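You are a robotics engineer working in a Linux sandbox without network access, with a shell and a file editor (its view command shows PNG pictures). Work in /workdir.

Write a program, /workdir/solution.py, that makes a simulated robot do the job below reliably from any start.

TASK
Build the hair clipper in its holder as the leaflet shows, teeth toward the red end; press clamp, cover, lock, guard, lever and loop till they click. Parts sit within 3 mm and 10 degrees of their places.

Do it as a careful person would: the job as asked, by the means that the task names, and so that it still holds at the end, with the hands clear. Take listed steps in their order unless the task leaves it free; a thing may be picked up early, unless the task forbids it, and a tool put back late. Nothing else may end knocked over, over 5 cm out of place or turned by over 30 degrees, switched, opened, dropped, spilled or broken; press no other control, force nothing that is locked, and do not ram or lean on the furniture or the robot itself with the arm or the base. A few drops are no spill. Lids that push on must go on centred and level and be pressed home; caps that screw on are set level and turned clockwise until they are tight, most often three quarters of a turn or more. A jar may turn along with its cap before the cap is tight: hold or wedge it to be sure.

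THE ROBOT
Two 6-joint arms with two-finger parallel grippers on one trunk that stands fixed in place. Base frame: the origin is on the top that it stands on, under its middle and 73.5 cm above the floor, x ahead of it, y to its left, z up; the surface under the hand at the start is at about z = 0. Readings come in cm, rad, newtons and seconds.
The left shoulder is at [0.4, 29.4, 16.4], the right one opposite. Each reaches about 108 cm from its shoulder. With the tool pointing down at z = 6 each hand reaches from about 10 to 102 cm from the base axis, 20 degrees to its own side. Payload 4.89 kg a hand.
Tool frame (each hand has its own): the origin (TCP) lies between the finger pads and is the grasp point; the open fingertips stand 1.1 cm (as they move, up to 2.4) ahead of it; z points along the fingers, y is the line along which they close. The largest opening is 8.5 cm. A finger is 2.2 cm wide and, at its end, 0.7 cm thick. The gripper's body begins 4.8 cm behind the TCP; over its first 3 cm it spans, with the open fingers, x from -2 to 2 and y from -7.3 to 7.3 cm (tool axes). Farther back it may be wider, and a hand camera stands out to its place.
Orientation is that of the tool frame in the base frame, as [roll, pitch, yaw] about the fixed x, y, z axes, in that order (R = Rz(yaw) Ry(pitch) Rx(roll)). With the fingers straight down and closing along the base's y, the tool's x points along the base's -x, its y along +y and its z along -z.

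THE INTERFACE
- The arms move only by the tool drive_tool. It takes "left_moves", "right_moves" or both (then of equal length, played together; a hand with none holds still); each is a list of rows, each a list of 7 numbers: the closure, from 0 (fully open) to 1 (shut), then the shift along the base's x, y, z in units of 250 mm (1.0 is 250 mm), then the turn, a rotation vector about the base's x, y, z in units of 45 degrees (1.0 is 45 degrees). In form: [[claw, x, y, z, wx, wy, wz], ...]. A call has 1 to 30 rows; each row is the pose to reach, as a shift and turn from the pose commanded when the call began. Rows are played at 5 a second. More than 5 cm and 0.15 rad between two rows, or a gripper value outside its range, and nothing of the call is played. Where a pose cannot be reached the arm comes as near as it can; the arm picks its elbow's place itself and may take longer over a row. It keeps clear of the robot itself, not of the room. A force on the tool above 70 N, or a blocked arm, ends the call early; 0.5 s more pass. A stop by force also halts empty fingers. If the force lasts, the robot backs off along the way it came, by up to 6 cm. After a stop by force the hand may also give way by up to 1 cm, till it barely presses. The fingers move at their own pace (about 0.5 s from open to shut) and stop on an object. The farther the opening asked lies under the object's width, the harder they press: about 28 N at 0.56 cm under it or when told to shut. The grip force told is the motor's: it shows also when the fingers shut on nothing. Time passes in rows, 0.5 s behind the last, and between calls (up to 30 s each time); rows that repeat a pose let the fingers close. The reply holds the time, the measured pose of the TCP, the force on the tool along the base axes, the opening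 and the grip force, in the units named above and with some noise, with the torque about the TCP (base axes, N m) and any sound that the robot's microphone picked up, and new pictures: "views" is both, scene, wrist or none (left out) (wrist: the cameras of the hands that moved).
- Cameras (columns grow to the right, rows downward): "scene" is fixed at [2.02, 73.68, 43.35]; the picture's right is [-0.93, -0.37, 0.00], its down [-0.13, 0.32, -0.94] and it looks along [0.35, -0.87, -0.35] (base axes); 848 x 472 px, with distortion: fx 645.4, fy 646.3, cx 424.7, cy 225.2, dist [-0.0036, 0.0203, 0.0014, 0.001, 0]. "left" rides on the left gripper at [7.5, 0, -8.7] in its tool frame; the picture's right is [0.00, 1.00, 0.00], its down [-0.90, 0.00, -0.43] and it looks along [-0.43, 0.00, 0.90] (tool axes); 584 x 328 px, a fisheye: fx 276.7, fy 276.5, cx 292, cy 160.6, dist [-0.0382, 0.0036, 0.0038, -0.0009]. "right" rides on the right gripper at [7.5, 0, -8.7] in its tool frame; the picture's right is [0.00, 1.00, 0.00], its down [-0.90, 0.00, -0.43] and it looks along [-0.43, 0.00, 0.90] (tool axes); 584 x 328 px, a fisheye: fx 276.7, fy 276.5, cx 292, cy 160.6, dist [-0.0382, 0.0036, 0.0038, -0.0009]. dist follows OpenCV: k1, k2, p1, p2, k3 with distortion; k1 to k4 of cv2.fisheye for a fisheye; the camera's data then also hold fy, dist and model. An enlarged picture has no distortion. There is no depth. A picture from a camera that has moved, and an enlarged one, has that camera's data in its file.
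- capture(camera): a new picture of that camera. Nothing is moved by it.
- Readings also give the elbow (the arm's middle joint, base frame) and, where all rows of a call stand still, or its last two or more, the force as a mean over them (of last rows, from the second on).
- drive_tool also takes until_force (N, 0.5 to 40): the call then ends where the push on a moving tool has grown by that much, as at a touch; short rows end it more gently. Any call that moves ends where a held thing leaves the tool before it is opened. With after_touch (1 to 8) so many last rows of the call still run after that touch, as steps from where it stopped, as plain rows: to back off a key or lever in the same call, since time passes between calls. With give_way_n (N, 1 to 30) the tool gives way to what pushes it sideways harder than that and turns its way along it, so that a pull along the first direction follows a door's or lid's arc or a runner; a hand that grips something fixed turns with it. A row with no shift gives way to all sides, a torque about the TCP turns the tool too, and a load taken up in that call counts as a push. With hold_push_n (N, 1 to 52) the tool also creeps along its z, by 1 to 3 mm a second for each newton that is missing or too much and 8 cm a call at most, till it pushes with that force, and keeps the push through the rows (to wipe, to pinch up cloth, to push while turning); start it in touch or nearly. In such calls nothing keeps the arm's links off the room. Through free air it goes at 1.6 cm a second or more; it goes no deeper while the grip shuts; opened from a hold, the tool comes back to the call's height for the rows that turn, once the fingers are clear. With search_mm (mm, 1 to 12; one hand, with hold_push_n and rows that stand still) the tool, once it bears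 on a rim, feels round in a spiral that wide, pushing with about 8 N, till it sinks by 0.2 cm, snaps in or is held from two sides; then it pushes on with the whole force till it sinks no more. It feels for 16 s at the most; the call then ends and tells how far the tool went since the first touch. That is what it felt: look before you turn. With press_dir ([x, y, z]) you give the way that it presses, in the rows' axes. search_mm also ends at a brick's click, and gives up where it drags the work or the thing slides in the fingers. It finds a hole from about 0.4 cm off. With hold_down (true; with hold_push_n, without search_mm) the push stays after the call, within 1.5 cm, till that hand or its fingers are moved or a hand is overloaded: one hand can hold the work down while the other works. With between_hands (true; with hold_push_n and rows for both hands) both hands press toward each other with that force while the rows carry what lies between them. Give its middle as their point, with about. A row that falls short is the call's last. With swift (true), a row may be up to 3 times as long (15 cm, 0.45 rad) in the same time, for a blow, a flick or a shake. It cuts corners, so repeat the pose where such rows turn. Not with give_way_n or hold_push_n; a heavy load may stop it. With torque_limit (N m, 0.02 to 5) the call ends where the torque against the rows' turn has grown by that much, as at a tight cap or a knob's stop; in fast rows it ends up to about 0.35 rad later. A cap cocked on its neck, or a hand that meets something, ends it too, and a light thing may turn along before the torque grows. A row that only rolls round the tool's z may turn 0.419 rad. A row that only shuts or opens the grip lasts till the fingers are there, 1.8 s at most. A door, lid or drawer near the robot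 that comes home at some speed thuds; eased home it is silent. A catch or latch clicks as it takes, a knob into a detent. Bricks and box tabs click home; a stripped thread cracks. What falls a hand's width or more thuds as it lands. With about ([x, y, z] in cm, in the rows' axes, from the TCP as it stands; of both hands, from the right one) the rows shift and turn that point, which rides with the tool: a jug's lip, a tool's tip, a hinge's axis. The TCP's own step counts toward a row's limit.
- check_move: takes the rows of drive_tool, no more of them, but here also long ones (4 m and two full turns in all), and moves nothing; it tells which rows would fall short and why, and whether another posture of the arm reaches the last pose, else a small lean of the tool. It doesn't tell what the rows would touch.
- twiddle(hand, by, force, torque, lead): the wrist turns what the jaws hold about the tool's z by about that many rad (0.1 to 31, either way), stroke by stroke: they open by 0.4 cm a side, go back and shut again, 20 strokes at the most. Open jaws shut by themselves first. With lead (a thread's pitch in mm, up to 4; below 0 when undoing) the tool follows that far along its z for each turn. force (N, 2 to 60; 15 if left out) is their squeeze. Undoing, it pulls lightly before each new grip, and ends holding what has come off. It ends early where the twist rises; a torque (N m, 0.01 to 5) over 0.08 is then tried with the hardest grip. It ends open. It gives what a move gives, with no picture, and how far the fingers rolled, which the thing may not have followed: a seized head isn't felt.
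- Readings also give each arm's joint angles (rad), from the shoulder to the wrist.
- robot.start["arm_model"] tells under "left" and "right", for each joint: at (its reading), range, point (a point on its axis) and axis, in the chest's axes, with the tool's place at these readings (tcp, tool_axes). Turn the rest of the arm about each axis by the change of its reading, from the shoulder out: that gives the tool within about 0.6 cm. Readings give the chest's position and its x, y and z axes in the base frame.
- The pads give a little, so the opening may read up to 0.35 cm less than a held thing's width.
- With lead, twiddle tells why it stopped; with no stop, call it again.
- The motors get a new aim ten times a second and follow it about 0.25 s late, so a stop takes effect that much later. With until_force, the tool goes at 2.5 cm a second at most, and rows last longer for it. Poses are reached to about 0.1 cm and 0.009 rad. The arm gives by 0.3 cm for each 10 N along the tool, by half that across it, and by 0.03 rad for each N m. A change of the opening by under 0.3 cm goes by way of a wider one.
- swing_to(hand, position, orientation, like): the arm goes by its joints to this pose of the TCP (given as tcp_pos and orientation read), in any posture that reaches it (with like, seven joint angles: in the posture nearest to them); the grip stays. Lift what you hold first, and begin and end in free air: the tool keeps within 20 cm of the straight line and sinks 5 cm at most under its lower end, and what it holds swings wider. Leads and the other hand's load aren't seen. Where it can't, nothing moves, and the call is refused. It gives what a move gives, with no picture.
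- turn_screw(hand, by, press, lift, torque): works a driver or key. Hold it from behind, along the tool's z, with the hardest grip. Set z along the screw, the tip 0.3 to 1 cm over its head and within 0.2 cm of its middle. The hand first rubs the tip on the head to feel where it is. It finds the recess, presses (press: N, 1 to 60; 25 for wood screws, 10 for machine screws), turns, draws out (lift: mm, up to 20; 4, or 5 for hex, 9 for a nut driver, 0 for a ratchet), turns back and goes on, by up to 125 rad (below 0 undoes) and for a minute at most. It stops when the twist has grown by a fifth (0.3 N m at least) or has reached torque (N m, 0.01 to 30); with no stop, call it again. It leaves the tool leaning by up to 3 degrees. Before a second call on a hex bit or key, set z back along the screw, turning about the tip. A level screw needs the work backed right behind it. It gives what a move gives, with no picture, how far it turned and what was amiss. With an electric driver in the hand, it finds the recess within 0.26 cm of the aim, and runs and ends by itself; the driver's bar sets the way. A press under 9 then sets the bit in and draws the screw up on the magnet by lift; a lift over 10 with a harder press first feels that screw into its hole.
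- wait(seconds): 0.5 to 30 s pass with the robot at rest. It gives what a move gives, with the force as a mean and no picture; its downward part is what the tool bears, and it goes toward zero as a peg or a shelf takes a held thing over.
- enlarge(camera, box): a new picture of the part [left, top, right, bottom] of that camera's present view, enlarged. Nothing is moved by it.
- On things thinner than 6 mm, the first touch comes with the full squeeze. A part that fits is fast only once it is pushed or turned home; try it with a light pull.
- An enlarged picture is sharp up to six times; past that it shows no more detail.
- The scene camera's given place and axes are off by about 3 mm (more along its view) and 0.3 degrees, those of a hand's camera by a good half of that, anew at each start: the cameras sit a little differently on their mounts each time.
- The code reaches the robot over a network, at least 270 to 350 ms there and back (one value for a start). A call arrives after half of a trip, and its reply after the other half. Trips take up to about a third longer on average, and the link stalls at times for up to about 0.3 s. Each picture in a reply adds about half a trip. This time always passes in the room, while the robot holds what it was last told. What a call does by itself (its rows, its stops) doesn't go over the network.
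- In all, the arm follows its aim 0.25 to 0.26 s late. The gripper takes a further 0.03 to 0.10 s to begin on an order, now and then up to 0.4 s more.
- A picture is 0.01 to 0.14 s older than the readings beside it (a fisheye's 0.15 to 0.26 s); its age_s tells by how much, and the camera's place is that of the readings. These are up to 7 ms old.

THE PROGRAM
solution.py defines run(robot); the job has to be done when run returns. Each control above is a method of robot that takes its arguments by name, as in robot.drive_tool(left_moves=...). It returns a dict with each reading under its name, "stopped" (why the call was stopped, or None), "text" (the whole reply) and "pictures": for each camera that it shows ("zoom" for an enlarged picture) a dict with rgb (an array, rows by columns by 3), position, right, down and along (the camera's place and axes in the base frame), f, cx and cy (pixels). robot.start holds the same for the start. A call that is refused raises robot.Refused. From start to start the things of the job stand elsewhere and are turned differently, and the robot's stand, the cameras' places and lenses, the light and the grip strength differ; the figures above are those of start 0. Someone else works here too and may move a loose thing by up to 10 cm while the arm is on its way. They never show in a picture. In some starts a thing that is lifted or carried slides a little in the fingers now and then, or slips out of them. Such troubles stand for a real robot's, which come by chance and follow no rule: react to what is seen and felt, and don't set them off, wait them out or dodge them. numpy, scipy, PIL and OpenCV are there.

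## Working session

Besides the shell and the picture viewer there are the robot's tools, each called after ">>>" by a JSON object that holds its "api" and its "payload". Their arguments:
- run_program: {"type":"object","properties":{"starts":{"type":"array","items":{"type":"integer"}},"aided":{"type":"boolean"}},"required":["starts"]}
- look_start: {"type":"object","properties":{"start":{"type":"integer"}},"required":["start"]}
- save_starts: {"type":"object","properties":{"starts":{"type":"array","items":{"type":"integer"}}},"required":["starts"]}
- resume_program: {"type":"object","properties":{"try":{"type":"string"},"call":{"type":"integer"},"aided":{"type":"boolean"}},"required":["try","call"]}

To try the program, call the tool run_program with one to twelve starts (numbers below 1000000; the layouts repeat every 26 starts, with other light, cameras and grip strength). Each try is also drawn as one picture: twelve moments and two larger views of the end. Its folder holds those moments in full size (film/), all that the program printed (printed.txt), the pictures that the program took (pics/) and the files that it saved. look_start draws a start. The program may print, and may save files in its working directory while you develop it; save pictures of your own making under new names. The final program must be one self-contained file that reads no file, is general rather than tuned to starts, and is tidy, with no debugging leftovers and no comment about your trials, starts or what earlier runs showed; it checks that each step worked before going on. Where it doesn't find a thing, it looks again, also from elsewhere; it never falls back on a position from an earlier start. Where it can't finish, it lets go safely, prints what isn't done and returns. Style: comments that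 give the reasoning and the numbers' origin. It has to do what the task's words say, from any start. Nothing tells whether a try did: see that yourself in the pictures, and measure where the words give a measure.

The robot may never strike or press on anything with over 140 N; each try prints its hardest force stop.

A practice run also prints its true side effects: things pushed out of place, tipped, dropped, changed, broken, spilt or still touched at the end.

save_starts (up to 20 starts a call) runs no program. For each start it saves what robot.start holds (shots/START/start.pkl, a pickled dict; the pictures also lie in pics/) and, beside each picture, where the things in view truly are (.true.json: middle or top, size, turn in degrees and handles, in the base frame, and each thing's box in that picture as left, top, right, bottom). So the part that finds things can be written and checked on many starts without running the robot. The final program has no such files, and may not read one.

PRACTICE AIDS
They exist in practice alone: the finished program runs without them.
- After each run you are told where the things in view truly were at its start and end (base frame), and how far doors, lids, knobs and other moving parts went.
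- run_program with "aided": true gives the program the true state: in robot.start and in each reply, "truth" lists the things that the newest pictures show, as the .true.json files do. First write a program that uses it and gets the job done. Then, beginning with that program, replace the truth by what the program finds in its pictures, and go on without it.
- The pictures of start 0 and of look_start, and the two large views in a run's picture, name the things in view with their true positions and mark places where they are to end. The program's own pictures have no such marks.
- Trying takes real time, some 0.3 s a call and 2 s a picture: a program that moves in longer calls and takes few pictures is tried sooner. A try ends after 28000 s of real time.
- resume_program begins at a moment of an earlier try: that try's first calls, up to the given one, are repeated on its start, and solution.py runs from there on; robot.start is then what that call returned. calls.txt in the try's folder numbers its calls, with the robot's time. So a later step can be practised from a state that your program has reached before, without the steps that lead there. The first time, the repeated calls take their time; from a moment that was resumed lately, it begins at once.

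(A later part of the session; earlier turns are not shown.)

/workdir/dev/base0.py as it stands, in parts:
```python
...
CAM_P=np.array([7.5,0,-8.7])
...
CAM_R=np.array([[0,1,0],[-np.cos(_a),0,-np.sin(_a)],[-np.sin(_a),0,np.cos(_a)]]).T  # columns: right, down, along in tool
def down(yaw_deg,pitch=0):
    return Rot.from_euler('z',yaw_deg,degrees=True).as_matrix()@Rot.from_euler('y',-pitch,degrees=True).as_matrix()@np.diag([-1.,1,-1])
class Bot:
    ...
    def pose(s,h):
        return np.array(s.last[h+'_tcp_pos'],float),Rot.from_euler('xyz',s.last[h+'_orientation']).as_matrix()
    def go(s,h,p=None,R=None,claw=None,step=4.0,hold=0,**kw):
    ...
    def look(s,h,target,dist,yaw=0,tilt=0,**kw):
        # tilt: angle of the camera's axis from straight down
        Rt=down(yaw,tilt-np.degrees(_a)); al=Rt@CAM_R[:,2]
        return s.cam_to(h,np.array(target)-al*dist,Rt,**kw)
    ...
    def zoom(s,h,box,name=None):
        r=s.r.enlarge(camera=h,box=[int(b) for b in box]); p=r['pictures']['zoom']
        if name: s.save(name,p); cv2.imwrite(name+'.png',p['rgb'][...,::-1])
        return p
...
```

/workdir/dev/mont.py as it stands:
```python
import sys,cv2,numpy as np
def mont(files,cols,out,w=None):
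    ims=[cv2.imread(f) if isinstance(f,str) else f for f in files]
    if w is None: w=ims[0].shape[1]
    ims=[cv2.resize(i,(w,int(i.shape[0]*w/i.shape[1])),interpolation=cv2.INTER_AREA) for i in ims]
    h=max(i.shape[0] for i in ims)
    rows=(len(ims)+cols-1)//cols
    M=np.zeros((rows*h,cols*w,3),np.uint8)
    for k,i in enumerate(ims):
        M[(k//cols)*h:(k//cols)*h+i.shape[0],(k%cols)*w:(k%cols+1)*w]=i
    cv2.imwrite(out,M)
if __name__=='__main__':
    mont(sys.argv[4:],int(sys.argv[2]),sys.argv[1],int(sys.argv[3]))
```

View /workdir/v/a.png

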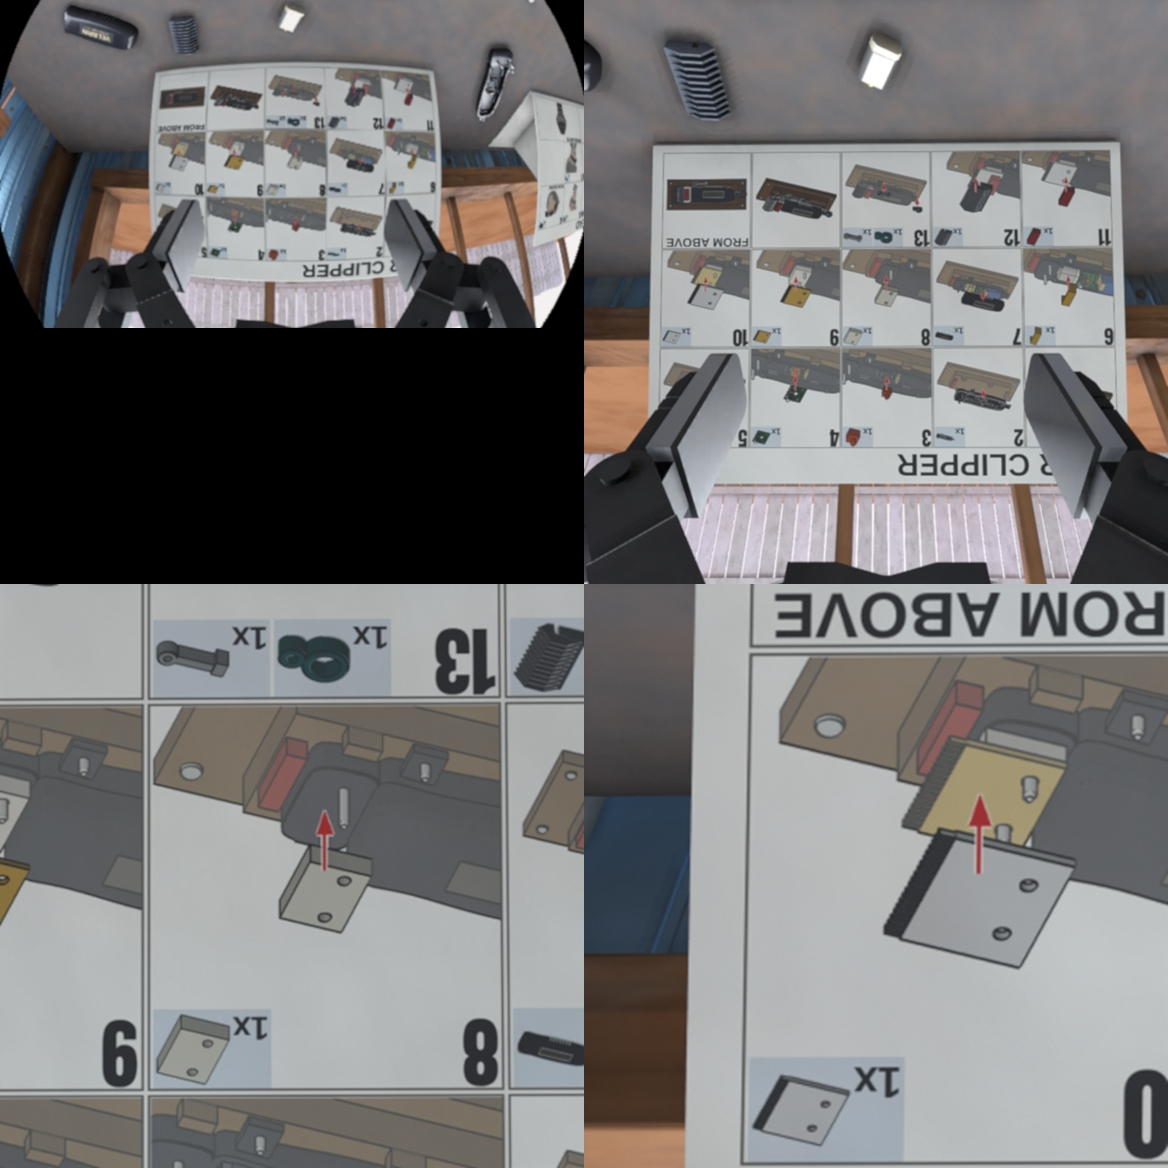

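```bash
cd /workdir; cat >> dev/base0.py <<'E'
def proj(pic,P):
    P=np.atleast_2d(np.asarray(P,float))-pic['position']
    x,y,z=P@pic['right'],P@pic['down'],P@pic['along']
    if pic.get('model')=='fisheye':
        r=np.hypot(x,y)+1e-12; th=np.arctan2(r,z); k=pic['dist']
        td=th*(1+k[0]*th**2+k[1]*th**4+k[2]*th**6+k[3]*th**8)
        return np.c_[pic['cx']+pic['f']*td*x/r,pic['cy']+pic['fy']*td*y/r]
    return np.c_[pic['cx']+pic['f']*x/z,pic['cy']+pic.get('fy',pic['f'])*y/z]
def handcam(b,h):
    p,R=b.pose(h); c=dict(b.r.start['pictures'][h]); c['position']=p+R@CAM_P
    M=R@CAM_R; c['right'],c['down'],c['along']=M.T
    return c
def zoom_at(b,h,P,rad,name):
    c=handcam(b,h); u,v=proj(c,P)[0]; r=rad/np.linalg.norm(np.array(P)-c['position'])*c['f']
    return b.zoom(h,[max(0,u-r),max(0,v-r),min(584,u+r),min(328,v+r)],name)
E
cat dev/base0.py > solution.py; cat >> solution.py <<'E'
def run(robot):
    b=Bot(robot)
    b.go('left',[40,35,35])
    b.go('right',[35,-30,35])
    up=np.array([np.sin(np.radians(30)),0,np.cos(np.radians(30))])
    for row in range(3):
        for col in range(5):
            P=np.array([51.3,-9.5,0.2])+up*(0.8+(2.5-row)*8.55)+np.array([0,(2-col)*8.15,0])
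            b.look('right',P,27,tilt=60,hold=2)
            zoom_at(b,'right',P,5.0,'panel%02d'%(row*5+col+1))
E
```

```text
(no output)
```

>>> {"api": "run_program", "payload": {"starts": [0]}}

```text
start 0: the program ran to its end; ended at 44 s after 32 calls; force stops 0; side effects: none; picture: runs/005_start0/film.png
truly, at the start (base frame, cm): open clipper shell middle [52.5, 25.4, 1.7], turned -164.0 degrees; switch slider middle [35.3, 14.6, 0.9], turned -106.0 degrees; circuit board middle [21.4, -25.0, 2.0], turned -73.0 degrees; battery pack middle [26.3, -14.7, 1.0], turned 99.0 degrees; clipper motor middle [44.0, -10.0, 0.9], turned -25.0 degrees; drive block middle [18.1, -10.9, 0.5], turned -77.0 degrees; gold comb plate middle [23.1, -30.4, 1.5], turned -73.0 degrees; steel comb plate middle [25.1, -36.9, 1.6], turned -73.0 degrees; motor clamp middle [31.2, 7.5, 0.8], turned -18.0 degrees; clipper cover middle [41.1, -36.8, 1.0], turned -123.0 degrees; plate lock middle [29.5, -47.7, 0.5], turned -117.0 degrees; grey guard comb middle [45.3, -23.8, 0.9], turned 85.0 degrees; taper lever middle [33.1, 22.4, 0.6], turned -147.0 degrees; hanging loop middle [20.6, 19.3, 0.5], turned 55.0 degrees; clipper leaflet middle [60.9, -9.5, 13.3], turned -90.0 degrees; ribbed rest middle [23.4, -31.3, 0.7], turned -73.0 degrees
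truly, at the end (base frame, cm): open clipper shell middle [52.5, 25.4, 1.7], turned -164.0 degrees; switch slider middle [35.3, 14.6, 0.9], turned -106.0 degrees; circuit board middle [21.4, -25.0, 2.0], turned -73.0 degrees; battery pack middle [26.3, -14.7, 1.0], turned 99.0 degrees; clipper motor middle [44.0, -10.0, 0.9], turned -25.0 degrees; drive block middle [18.1, -10.9, 0.5], turned -77.0 degrees; gold comb plate middle [23.1, -30.4, 1.5], turned -73.0 degrees; steel comb plate middle [25.1, -36.9, 1.6], turned -73.0 degrees; motor clamp middle [31.2, 7.5, 0.8], turned -18.0 degrees; clipper cover middle [41.1, -36.8, 1.0], turned -123.0 degrees; plate lock middle [29.5, -47.7, 0.5], turned -117.0 degrees; grey guard comb middle [45.3, -23.8, 0.9], turned 85.0 degrees; taper lever middle [33.1, 22.4, 0.6], turned -147.0 degrees; hanging loop middle [20.6, 19.3, 0.5], turned 55.0 degrees; ribbed rest middle [23.4, -31.3, 0.7], turned -73.0 degrees; clipper leaflet middle [60.9, -9.5, 13.3], turned -90.0 degrees
```

```bash
cd /workdir; python3 -c "
import sys;sys.path.insert(0,'dev')
from mont import *
I=[cv2.imread('runs/005_start0/panel%02d.png'%k)[::-1,::-1] for k in range(1,16)]
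mont(I[:6],3,'v/a.png',600);mont(I[6:12],3,'v/b.png',600);mont(I[12:],3,'v/c.png',600)"
```

```text
(no output)
```

View /workdir/v/a.png

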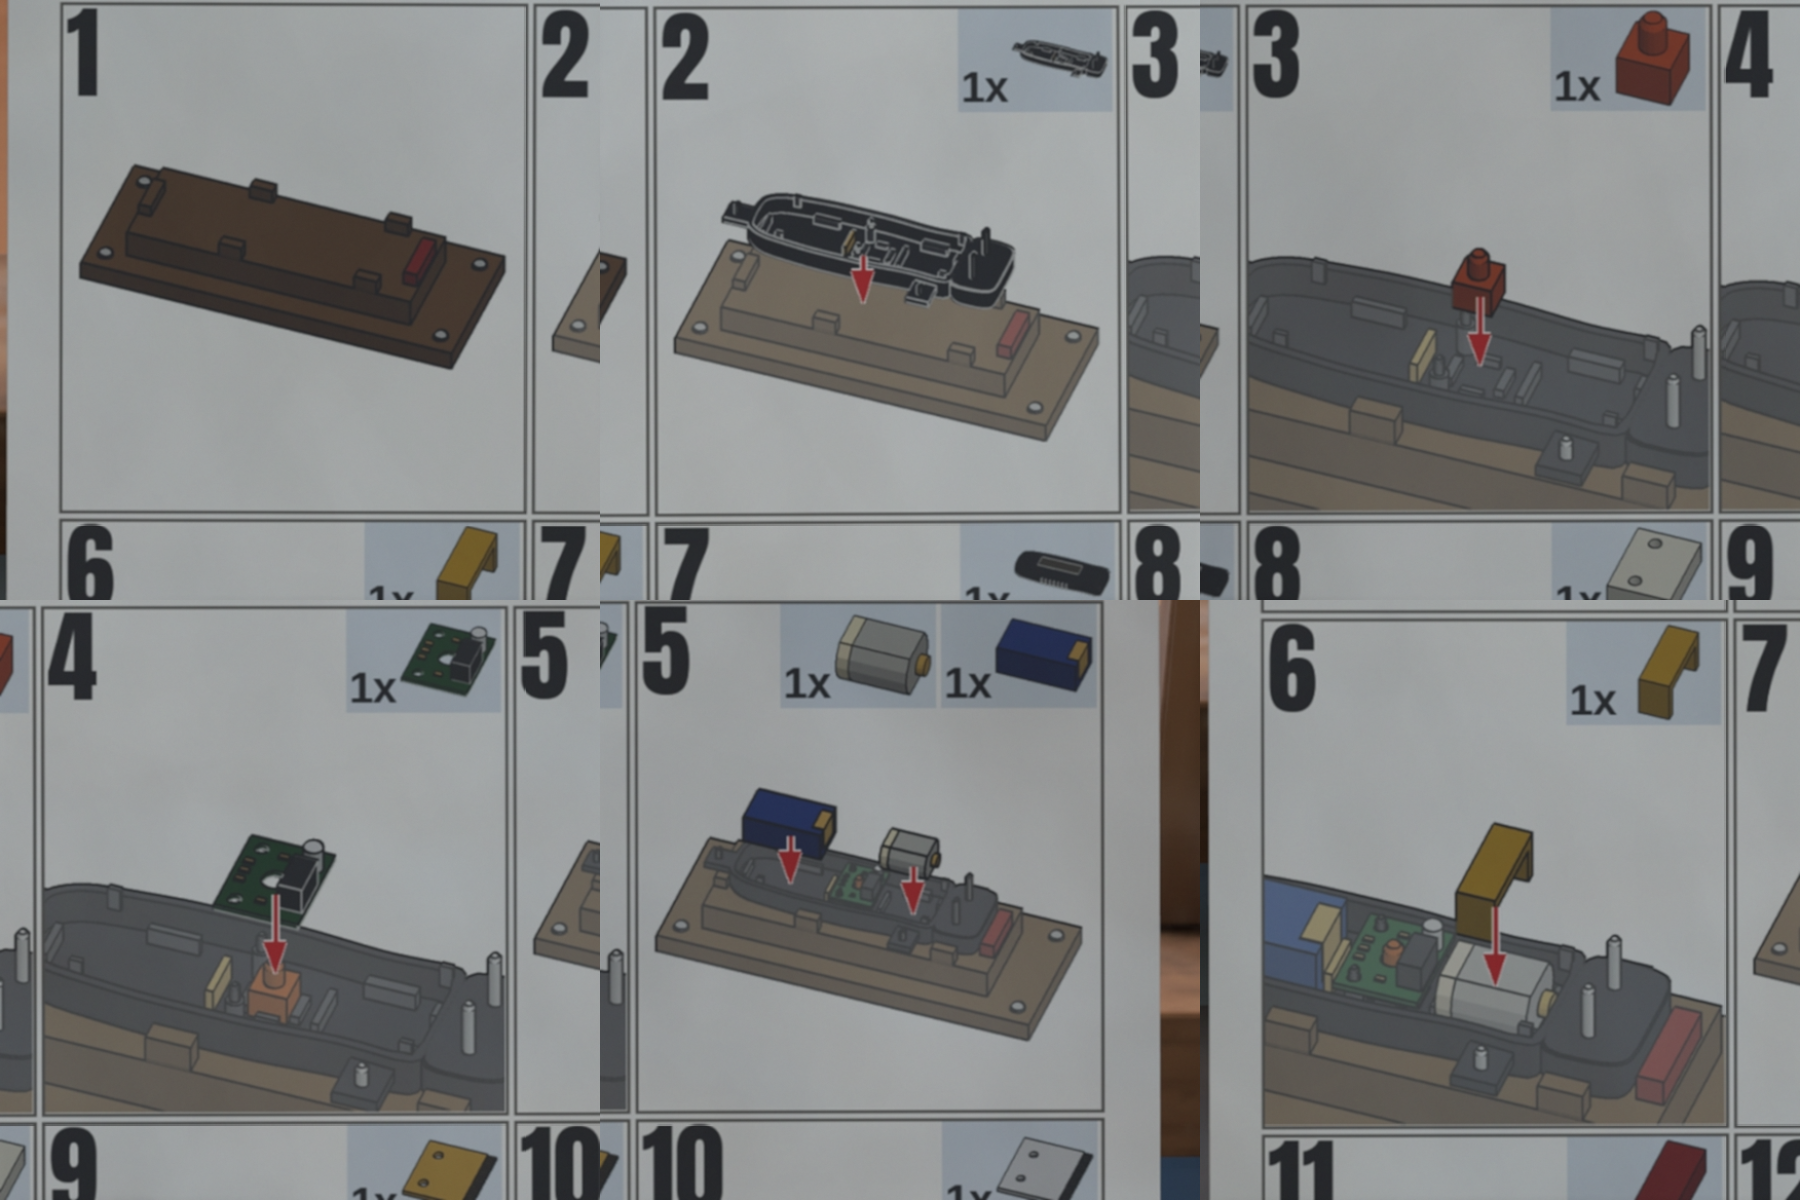

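View /workdir/v/b.png

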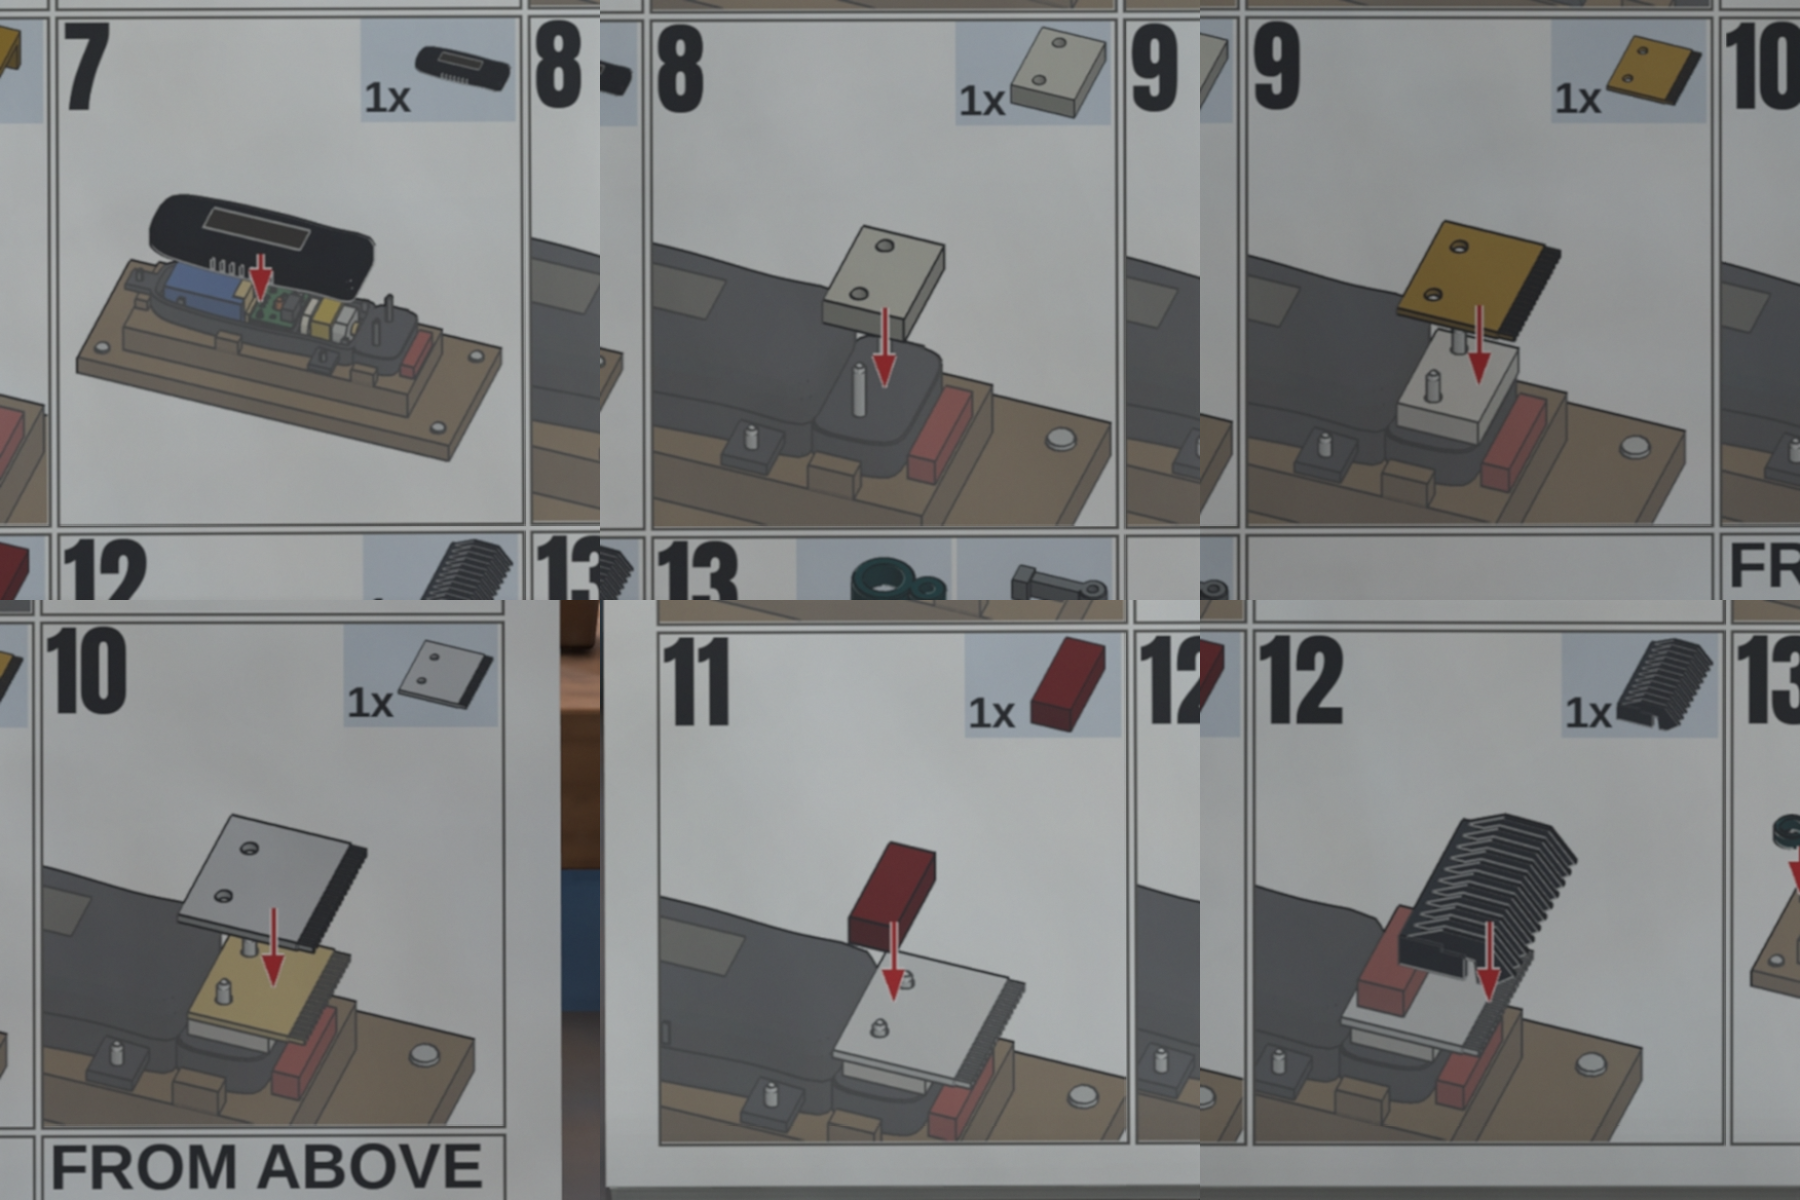

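View /workdir/v/c.png

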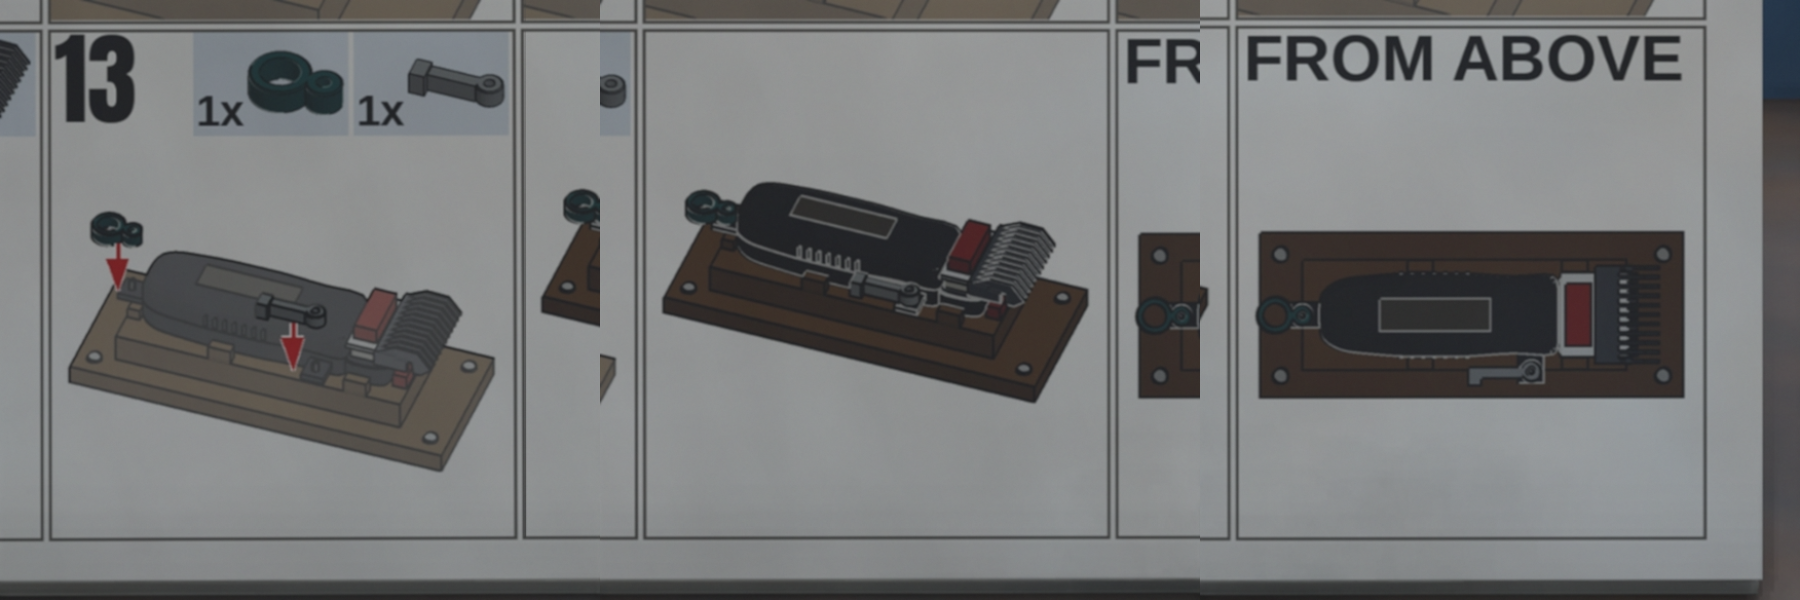

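```bash
cd /workdir; cat > dev/t1.py <<'E'
import pickle,sys,glob
sys.path.insert(0,'dev')
from base0 import *
np.set_printoptions(precision=3,suppress=True)
for s in range(0,12):
    d=pickle.load(open(f'shots/{s}/start.pkl','rb'))
    o=[]
    for h in('left','right'):
        R=Rot.from_euler('xyz',d[h+'_orientation']).as_matrix(); c=d['pictures'][h]
        M=np.c_[c['right'],c['down'],c['along']]
        o+=[R.T@(c['position']-d[h+'_tcp_pos']),np.degrees(Rot.from_matrix(R.T@M@CAM_R.T).as_rotvec())]
    print(s,*o, d['pictures']['left']['cx'],d['pictures']['left']['cy'],d['pictures']['left']['dist'])
for f in sorted(glob.glob('runs/005_start0/*.pkl')):
    c=pickle.load(open(f,'rb')); d=c['readings']; h='right'
    R=Rot.from_euler('xyz',d[h+'_orientation']).as_matrix()
    M=np.c_[c['right'],c['down'],c['along']]
    print(R.T@(c['position']-d[h+'_tcp_pos']),np.degrees(Rot.from_matrix(R.T@M@CAM_R.T).as_rotvec()))
E
python3 dev/t1.py
```

```text
0 [ 7.44   0.049 -8.72 ] [-0.005  0.    -0.001] [ 7.51  -0.158 -8.72 ] [-0.032  0.008 -0.071] 292.0 160.6 [-0.038  0.004  0.004 -0.001]
1 [ 7.57   0.021 -8.74 ] [ 0.092 -0.1   -0.012] [ 7.45   0.142 -8.76 ] [ 0.012 -0.131 -0.007] 292.0 160.6 [-0.038  0.004  0.004 -0.001]
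2 [ 7.5   -0.053 -8.73 ] [ 0.145 -0.08   0.081] [ 7.65 -0.   -8.74] [ 0.038 -0.105  0.097] 292.0 160.6 [-0.038  0.004  0.004 -0.001]
3 [ 7.46  -0.023 -8.74 ] [ 0.15  -0.026  0.1  ] [ 7.63  -0.073 -8.74 ] [0.116 0.002 0.102] 292.0 160.6 [-0.038  0.004  0.004 -0.001]
4 [ 7.57  0.05 -8.72] [-0.098 -0.1   -0.109] [ 7.333  0.097 -8.735] [-0.063 -0.061 -0.021] 292.0 160.6 [-0.038  0.004  0.004 -0.001]
5 [ 7.59  0.02 -8.7 ] [ 0.021 -0.1    0.024] [ 7.46   0.082 -8.73 ] [-0.038 -0.128  0.004] 292.0 160.6 [-0.038  0.004  0.004 -0.001]
6 [ 7.53  -0.048 -8.76 ] [-0.023 -0.087  0.154] [ 7.62   0.039 -8.73 ] [-0.062 -0.095  0.175] 292.0 160.6 [-0.038  0.004  0.004 -0.001]
7 [ 7.53  -0.072 -8.72 ] [ 0.074 -0.031  0.074] [ 7.61  0.1  -8.77] [ 0.007 -0.036 -0.003] 292.0 160.6 [-0.038  0.004  0.004 -0.001]
8 [ 7.57  -0.029 -8.71 ] [-0.001 -0.126 -0.051] [ 7.58   0.109 -8.74 ] [-0.085 -0.126  0.022] 292.0 160.6 [-0.038  0.004  0.004 -0.001]
9 [ 7.57   0.017 -8.72 ] [ 0.019 -0.115  0.04 ] [ 7.5    0.128 -8.73 ] [ 0.025 -0.144  0.017] 292.0 160.6 [-0.038  0.004  0.004 -0.001]
10 [ 7.48   0.072 -8.7  ] [ 0.04  -0.049 -0.103] [ 7.37  -0.032 -8.75 ] [ 0.013 -0.049 -0.044] 292.0 160.6 [-0.038  0.004  0.004 -0.001]
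11 [ 7.54 -0.04 -8.72] [ 0.07  -0.054 -0.137] [ 7.61   0.121 -8.71 ] [ 0.097 -0.038 -0.125] 292.0 160.6 [-0.038  0.004  0.004 -0.001]
[ 7.46  -0.19  -8.725] [-0.014  0.01  -0.062]
[ 7.476 -0.145 -8.711] [ 0.079 -0.063  0.034]
[ 7.517 -0.13  -8.732] [0.154 0.023 0.057]
[ 7.492 -0.11  -8.751] [0.153 0.01  0.068]
[ 7.498 -0.12  -8.707] [0.129 0.015 0.047]
[ 7.481 -0.177 -8.695] [0.005 0.023 0.044]
[ 7.473 -0.179 -8.724] [ 0.032  0.093 -0.056]
[ 7.464 -0.152 -8.743] [-0.003  0.05   0.01 ]
[ 7.507 -0.149 -8.729] [ 0.043 -0.014 -0.013]
[ 7.474 -0.163 -8.72 ] [-0.006 -0.02  -0.031]
[ 7.486 -0.175 -8.724] [ 0.032 -0.029 -0.032]
[ 7.51  -0.151 -8.722] [-0.     0.029  0.007]
[ 7.482 -0.154 -8.703] [ 0.063 -0.009 -0.047]
[ 7.479 -0.147 -8.704] [ 0.047  0.066 -0.013]
[ 7.479 -0.157 -8.704] [ 0.019  0.045 -0.021]
```

```bash
cd /workdir; python3 -c "
import sys;sys.path.insert(0,'dev')
from mont import *
import pickle
I=[]
for s in range(12):
    d=pickle.load(open(f'shots/{s}/start.pkl','rb'))
    im=d['pictures']['right']['rgb'][185:265,140:220,::-1]
    im=cv2.resize(im,None,fx=4,fy=4,interpolation=cv2.INTER_CUBIC)
    cv2.line(im,(0,56),(320,56),(0,0,255),1);cv2.line(im,(258,0),(258,320),(0,0,255),1)
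    I.append(im)
mont(I,4,'v/a.png',320)"
```

```text
(no output)
```

View /workdir/v/a.png

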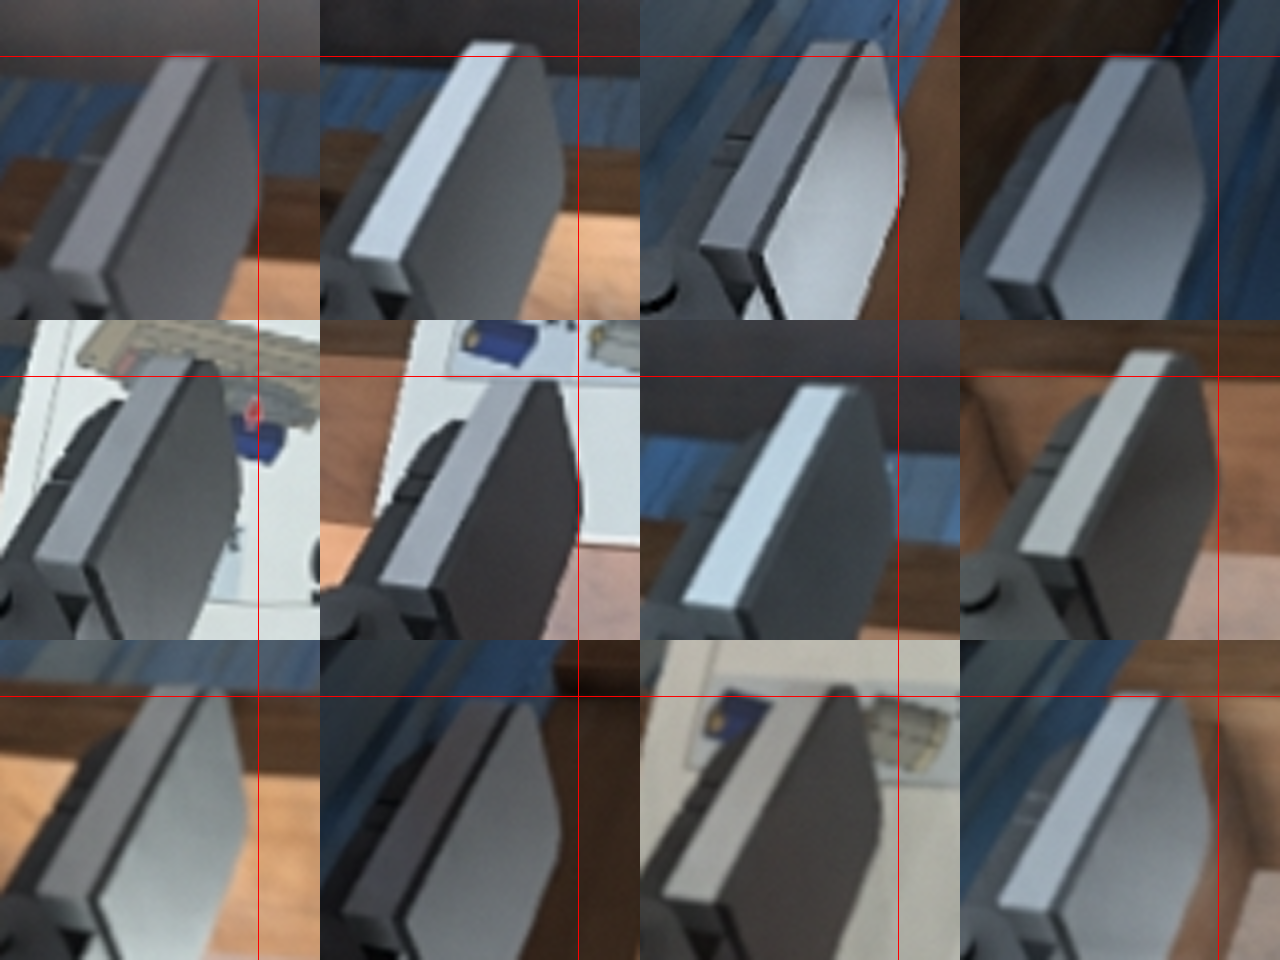

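```bash
cd /workdir; python3 - <<'E'
import pickle,numpy as np
d=pickle.load(open('shots/0/start.pkl','rb'));c=d['pictures']['scene']
for u,v,z in((447,249,3),(380,311,1),(424,316,1),(422,280,2)):
    r=c['along']+c['right']*(u-c['cx'])/c['f']+c['down']*(v-c['cy'])/c['f']
    print(c['position']+r*(z-c['position'][2])/r[2])
E
cat dev/base0.py > solution.py; cat >> solution.py <<'E'
def run(robot):
    b=Bot(robot)
    T={t['name']:t for t in robot.start['truth']}
    b.go('left',[40,35,35])
    b.go('right',[35,-30,35])
    for i in range(6):
        r=robot.wait(seconds=0.5); c=robot.capture(camera='right')['pictures']['right']
        print(r['right_tcp_pos'],r['right_orientation'],c['position'],c['right'],c['along'])
    def views(h,name,P,rad,yaws=(-135,-45,45,135),dist=17):
        b.look(h,P,dist+4,tilt=0,yaw=0); b.look(h,P,dist,tilt=0,yaw=0,hold=3); zoom_at(b,h,P,rad,name+'_top')
        for y in yaws:
            b.look(h,P,dist,tilt=38,yaw=y,hold=3); zoom_at(b,h,P,rad,name+'_%d'%y)
        b.look(h,P,dist+6,tilt=25,yaw=0)
    for n,rad in [('drive block',2.6),('battery pack',3.2),('circuit board',2.6),('gold comb plate',3),('steel comb plate',3.4),('plate lock',2.6),('clipper cover',7.3),('grey guard comb',3.6),('clipper motor',2.6)]:
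        views('right',n.replace(' ','-'),T[n]['centre'],rad,dist=20 if 'cover' in n else 17)
    b.look('right',[33,-11,2],30,tilt=0,hold=3); zoom_at(b,'right',[33,-11,2],14,'holder')
    b.go('right',[35,-40,35],down(0))
    for n,rad in [('motor clamp',2.6),('switch slider',2),('hanging loop',2.4),('taper lever',2.6)]:
        views('left',n.replace(' ','-'),T[n]['centre'],rad,yaws=(135,45,-45,-135))
E
```

```text
[ 34.65575539 -18.16861078   3.        ]
[37.2807705   1.85102052  1.        ]
[31.07422168  0.93505883  1.        ]
[34.82587912 -7.65756767  2.        ]
```

>>> {"api": "run_program", "payload": {"starts": [0], "aided": true}}

```text
start 0: the program ran to its end; ended at 334 s after 173 calls; force stops 0; side effects: none; picture: runs/006_start0/film.png
truly, at the start (base frame, cm): open clipper shell middle [52.5, 25.4, 1.7], turned -164.0 degrees; switch slider middle [35.3, 14.6, 0.9], turned -106.0 degrees; circuit board middle [21.4, -25.0, 2.0], turned -73.0 degrees; battery pack middle [26.3, -14.7, 1.0], turned 99.0 degrees; clipper motor middle [44.0, -10.0, 0.9], turned -25.0 degrees; drive block middle [18.1, -10.9, 0.5], turned -77.0 degrees; gold comb plate middle [23.1, -30.4, 1.5], turned -73.0 degrees; steel comb plate middle [25.1, -36.9, 1.6], turned -73.0 degrees; motor clamp middle [31.2, 7.5, 0.8], turned -18.0 degrees; clipper cover middle [41.1, -36.8, 1.0], turned -123.0 degrees; plate lock middle [29.5, -47.7, 0.5], turned -117.0 degrees; grey guard comb middle [45.3, -23.8, 0.9], turned 85.0 degrees; taper lever middle [33.1, 22.4, 0.6], turned -147.0 degrees; hanging loop middle [20.6, 19.3, 0.5], turned 55.0 degrees; clipper leaflet middle [60.9, -9.5, 13.3], turned -90.0 degrees; ribbed rest middle [23.4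, -31.3, 0.7], turned -73.0 degrees
truly, at the end (base frame, cm): open clipper shell middle [52.5, 25.4, 1.7], turned -164.0 degrees; switch slider middle [35.3, 14.6, 0.9], turned -106.0 degrees; circuit board middle [21.4, -25.0, 2.0], turned -73.0 degrees; battery pack middle [26.3, -14.7, 1.0], turned 99.0 degrees; clipper motor middle [44.0, -10.0, 0.9], turned -25.0 degrees; drive block middle [18.1, -10.9, 0.5], turned -77.0 degrees; gold comb plate middle [23.1, -30.4, 1.5], turned -73.0 degrees; steel comb plate middle [25.1, -36.9, 1.6], turned -73.0 degrees; motor clamp middle [31.2, 7.5, 0.8], turned -18.0 degrees; clipper cover middle [41.1, -36.8, 1.0], turned -123.0 degrees; plate lock middle [29.5, -47.7, 0.5], turned -117.0 degrees; grey guard comb middle [45.3, -23.8, 0.9], turned 85.0 degrees; taper lever middle [33.1, 22.4, 0.6], turned -147.0 degrees; hanging loop middle [20.6, 19.3, 0.5], turned 55.0 degrees; pink claw clip middle [34.0, 52.0, 1.5], turned -82.0 degrees; ribbed rest middle [23.4, -31.3, 0.7], turned -73.0 degrees
[34.96, -30.08, 34.97] [3.142, 0.0, 3.141] [ 27.46 -30.22  43.68] [-7.e-04  1.e+00 -6.e-04] [ 4.293e-01 -3.000e-04 -9.032e-01]
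[34.96, -30.08, 34.97] [3.142, 0.0, 3.141] [ 27.46 -30.22  43.68] [-7.e-04  1.e+00 -6.e-04] [ 4.292e-01 -2.000e-04 -9.032e-01]
[34.96, -30.08, 34.97] [3.142, 0.0, 3.141] [ 27.46 -30.22  43.68] [-7.e-04  1.e+00 -6.e-04] [ 4.293e-01 -2.000e-04 -9.032e-01]
[34.96, -30.08, 34.97] [3.142, 0.0, 3.141] [ 27.46 -30.22  43.68] [-7.e-04  1.e+00 -6.e-04] [ 4.293e-01 -2.000e-04 -9.032e-01]
[34.96, -30.08, 34.97] [3.142, 0.0, 3.141] [ 27.46 -30.22  43.68] [-7.e-04  1.e+00 -6.e-04] [ 4.293e-01 -2.000e-04 -9.032e-01]
[34.96, -30.08, 34.97] [3.142, 0.0, 3.141] [ 27.46 -30.22  43.68] [-7.e-04  1.e+00 -6.e-04] [ 4.293e-01 -2.000e-04 -9.032e-01]
```

```bash
cd /workdir; R=runs/006_start0; f(){ for n in "$@"; do for v in top -135 -45 45 135; do echo $R/${n}_$v.png; done; done; }; python3 dev/mont.py v/a.png 5 390 $(f drive-block battery-pack circuit-board gold-comb-plate);python3 dev/mont.py v/b.png 5 390 $(f steel-comb-plate plate-lock clipper-cover grey-guard-comb); python3 dev/mont.py v/c.png 5 390 $(f clipper-motor motor-clamp switch-slider hanging-loop taper-lever)
```

```text
(no output)
```

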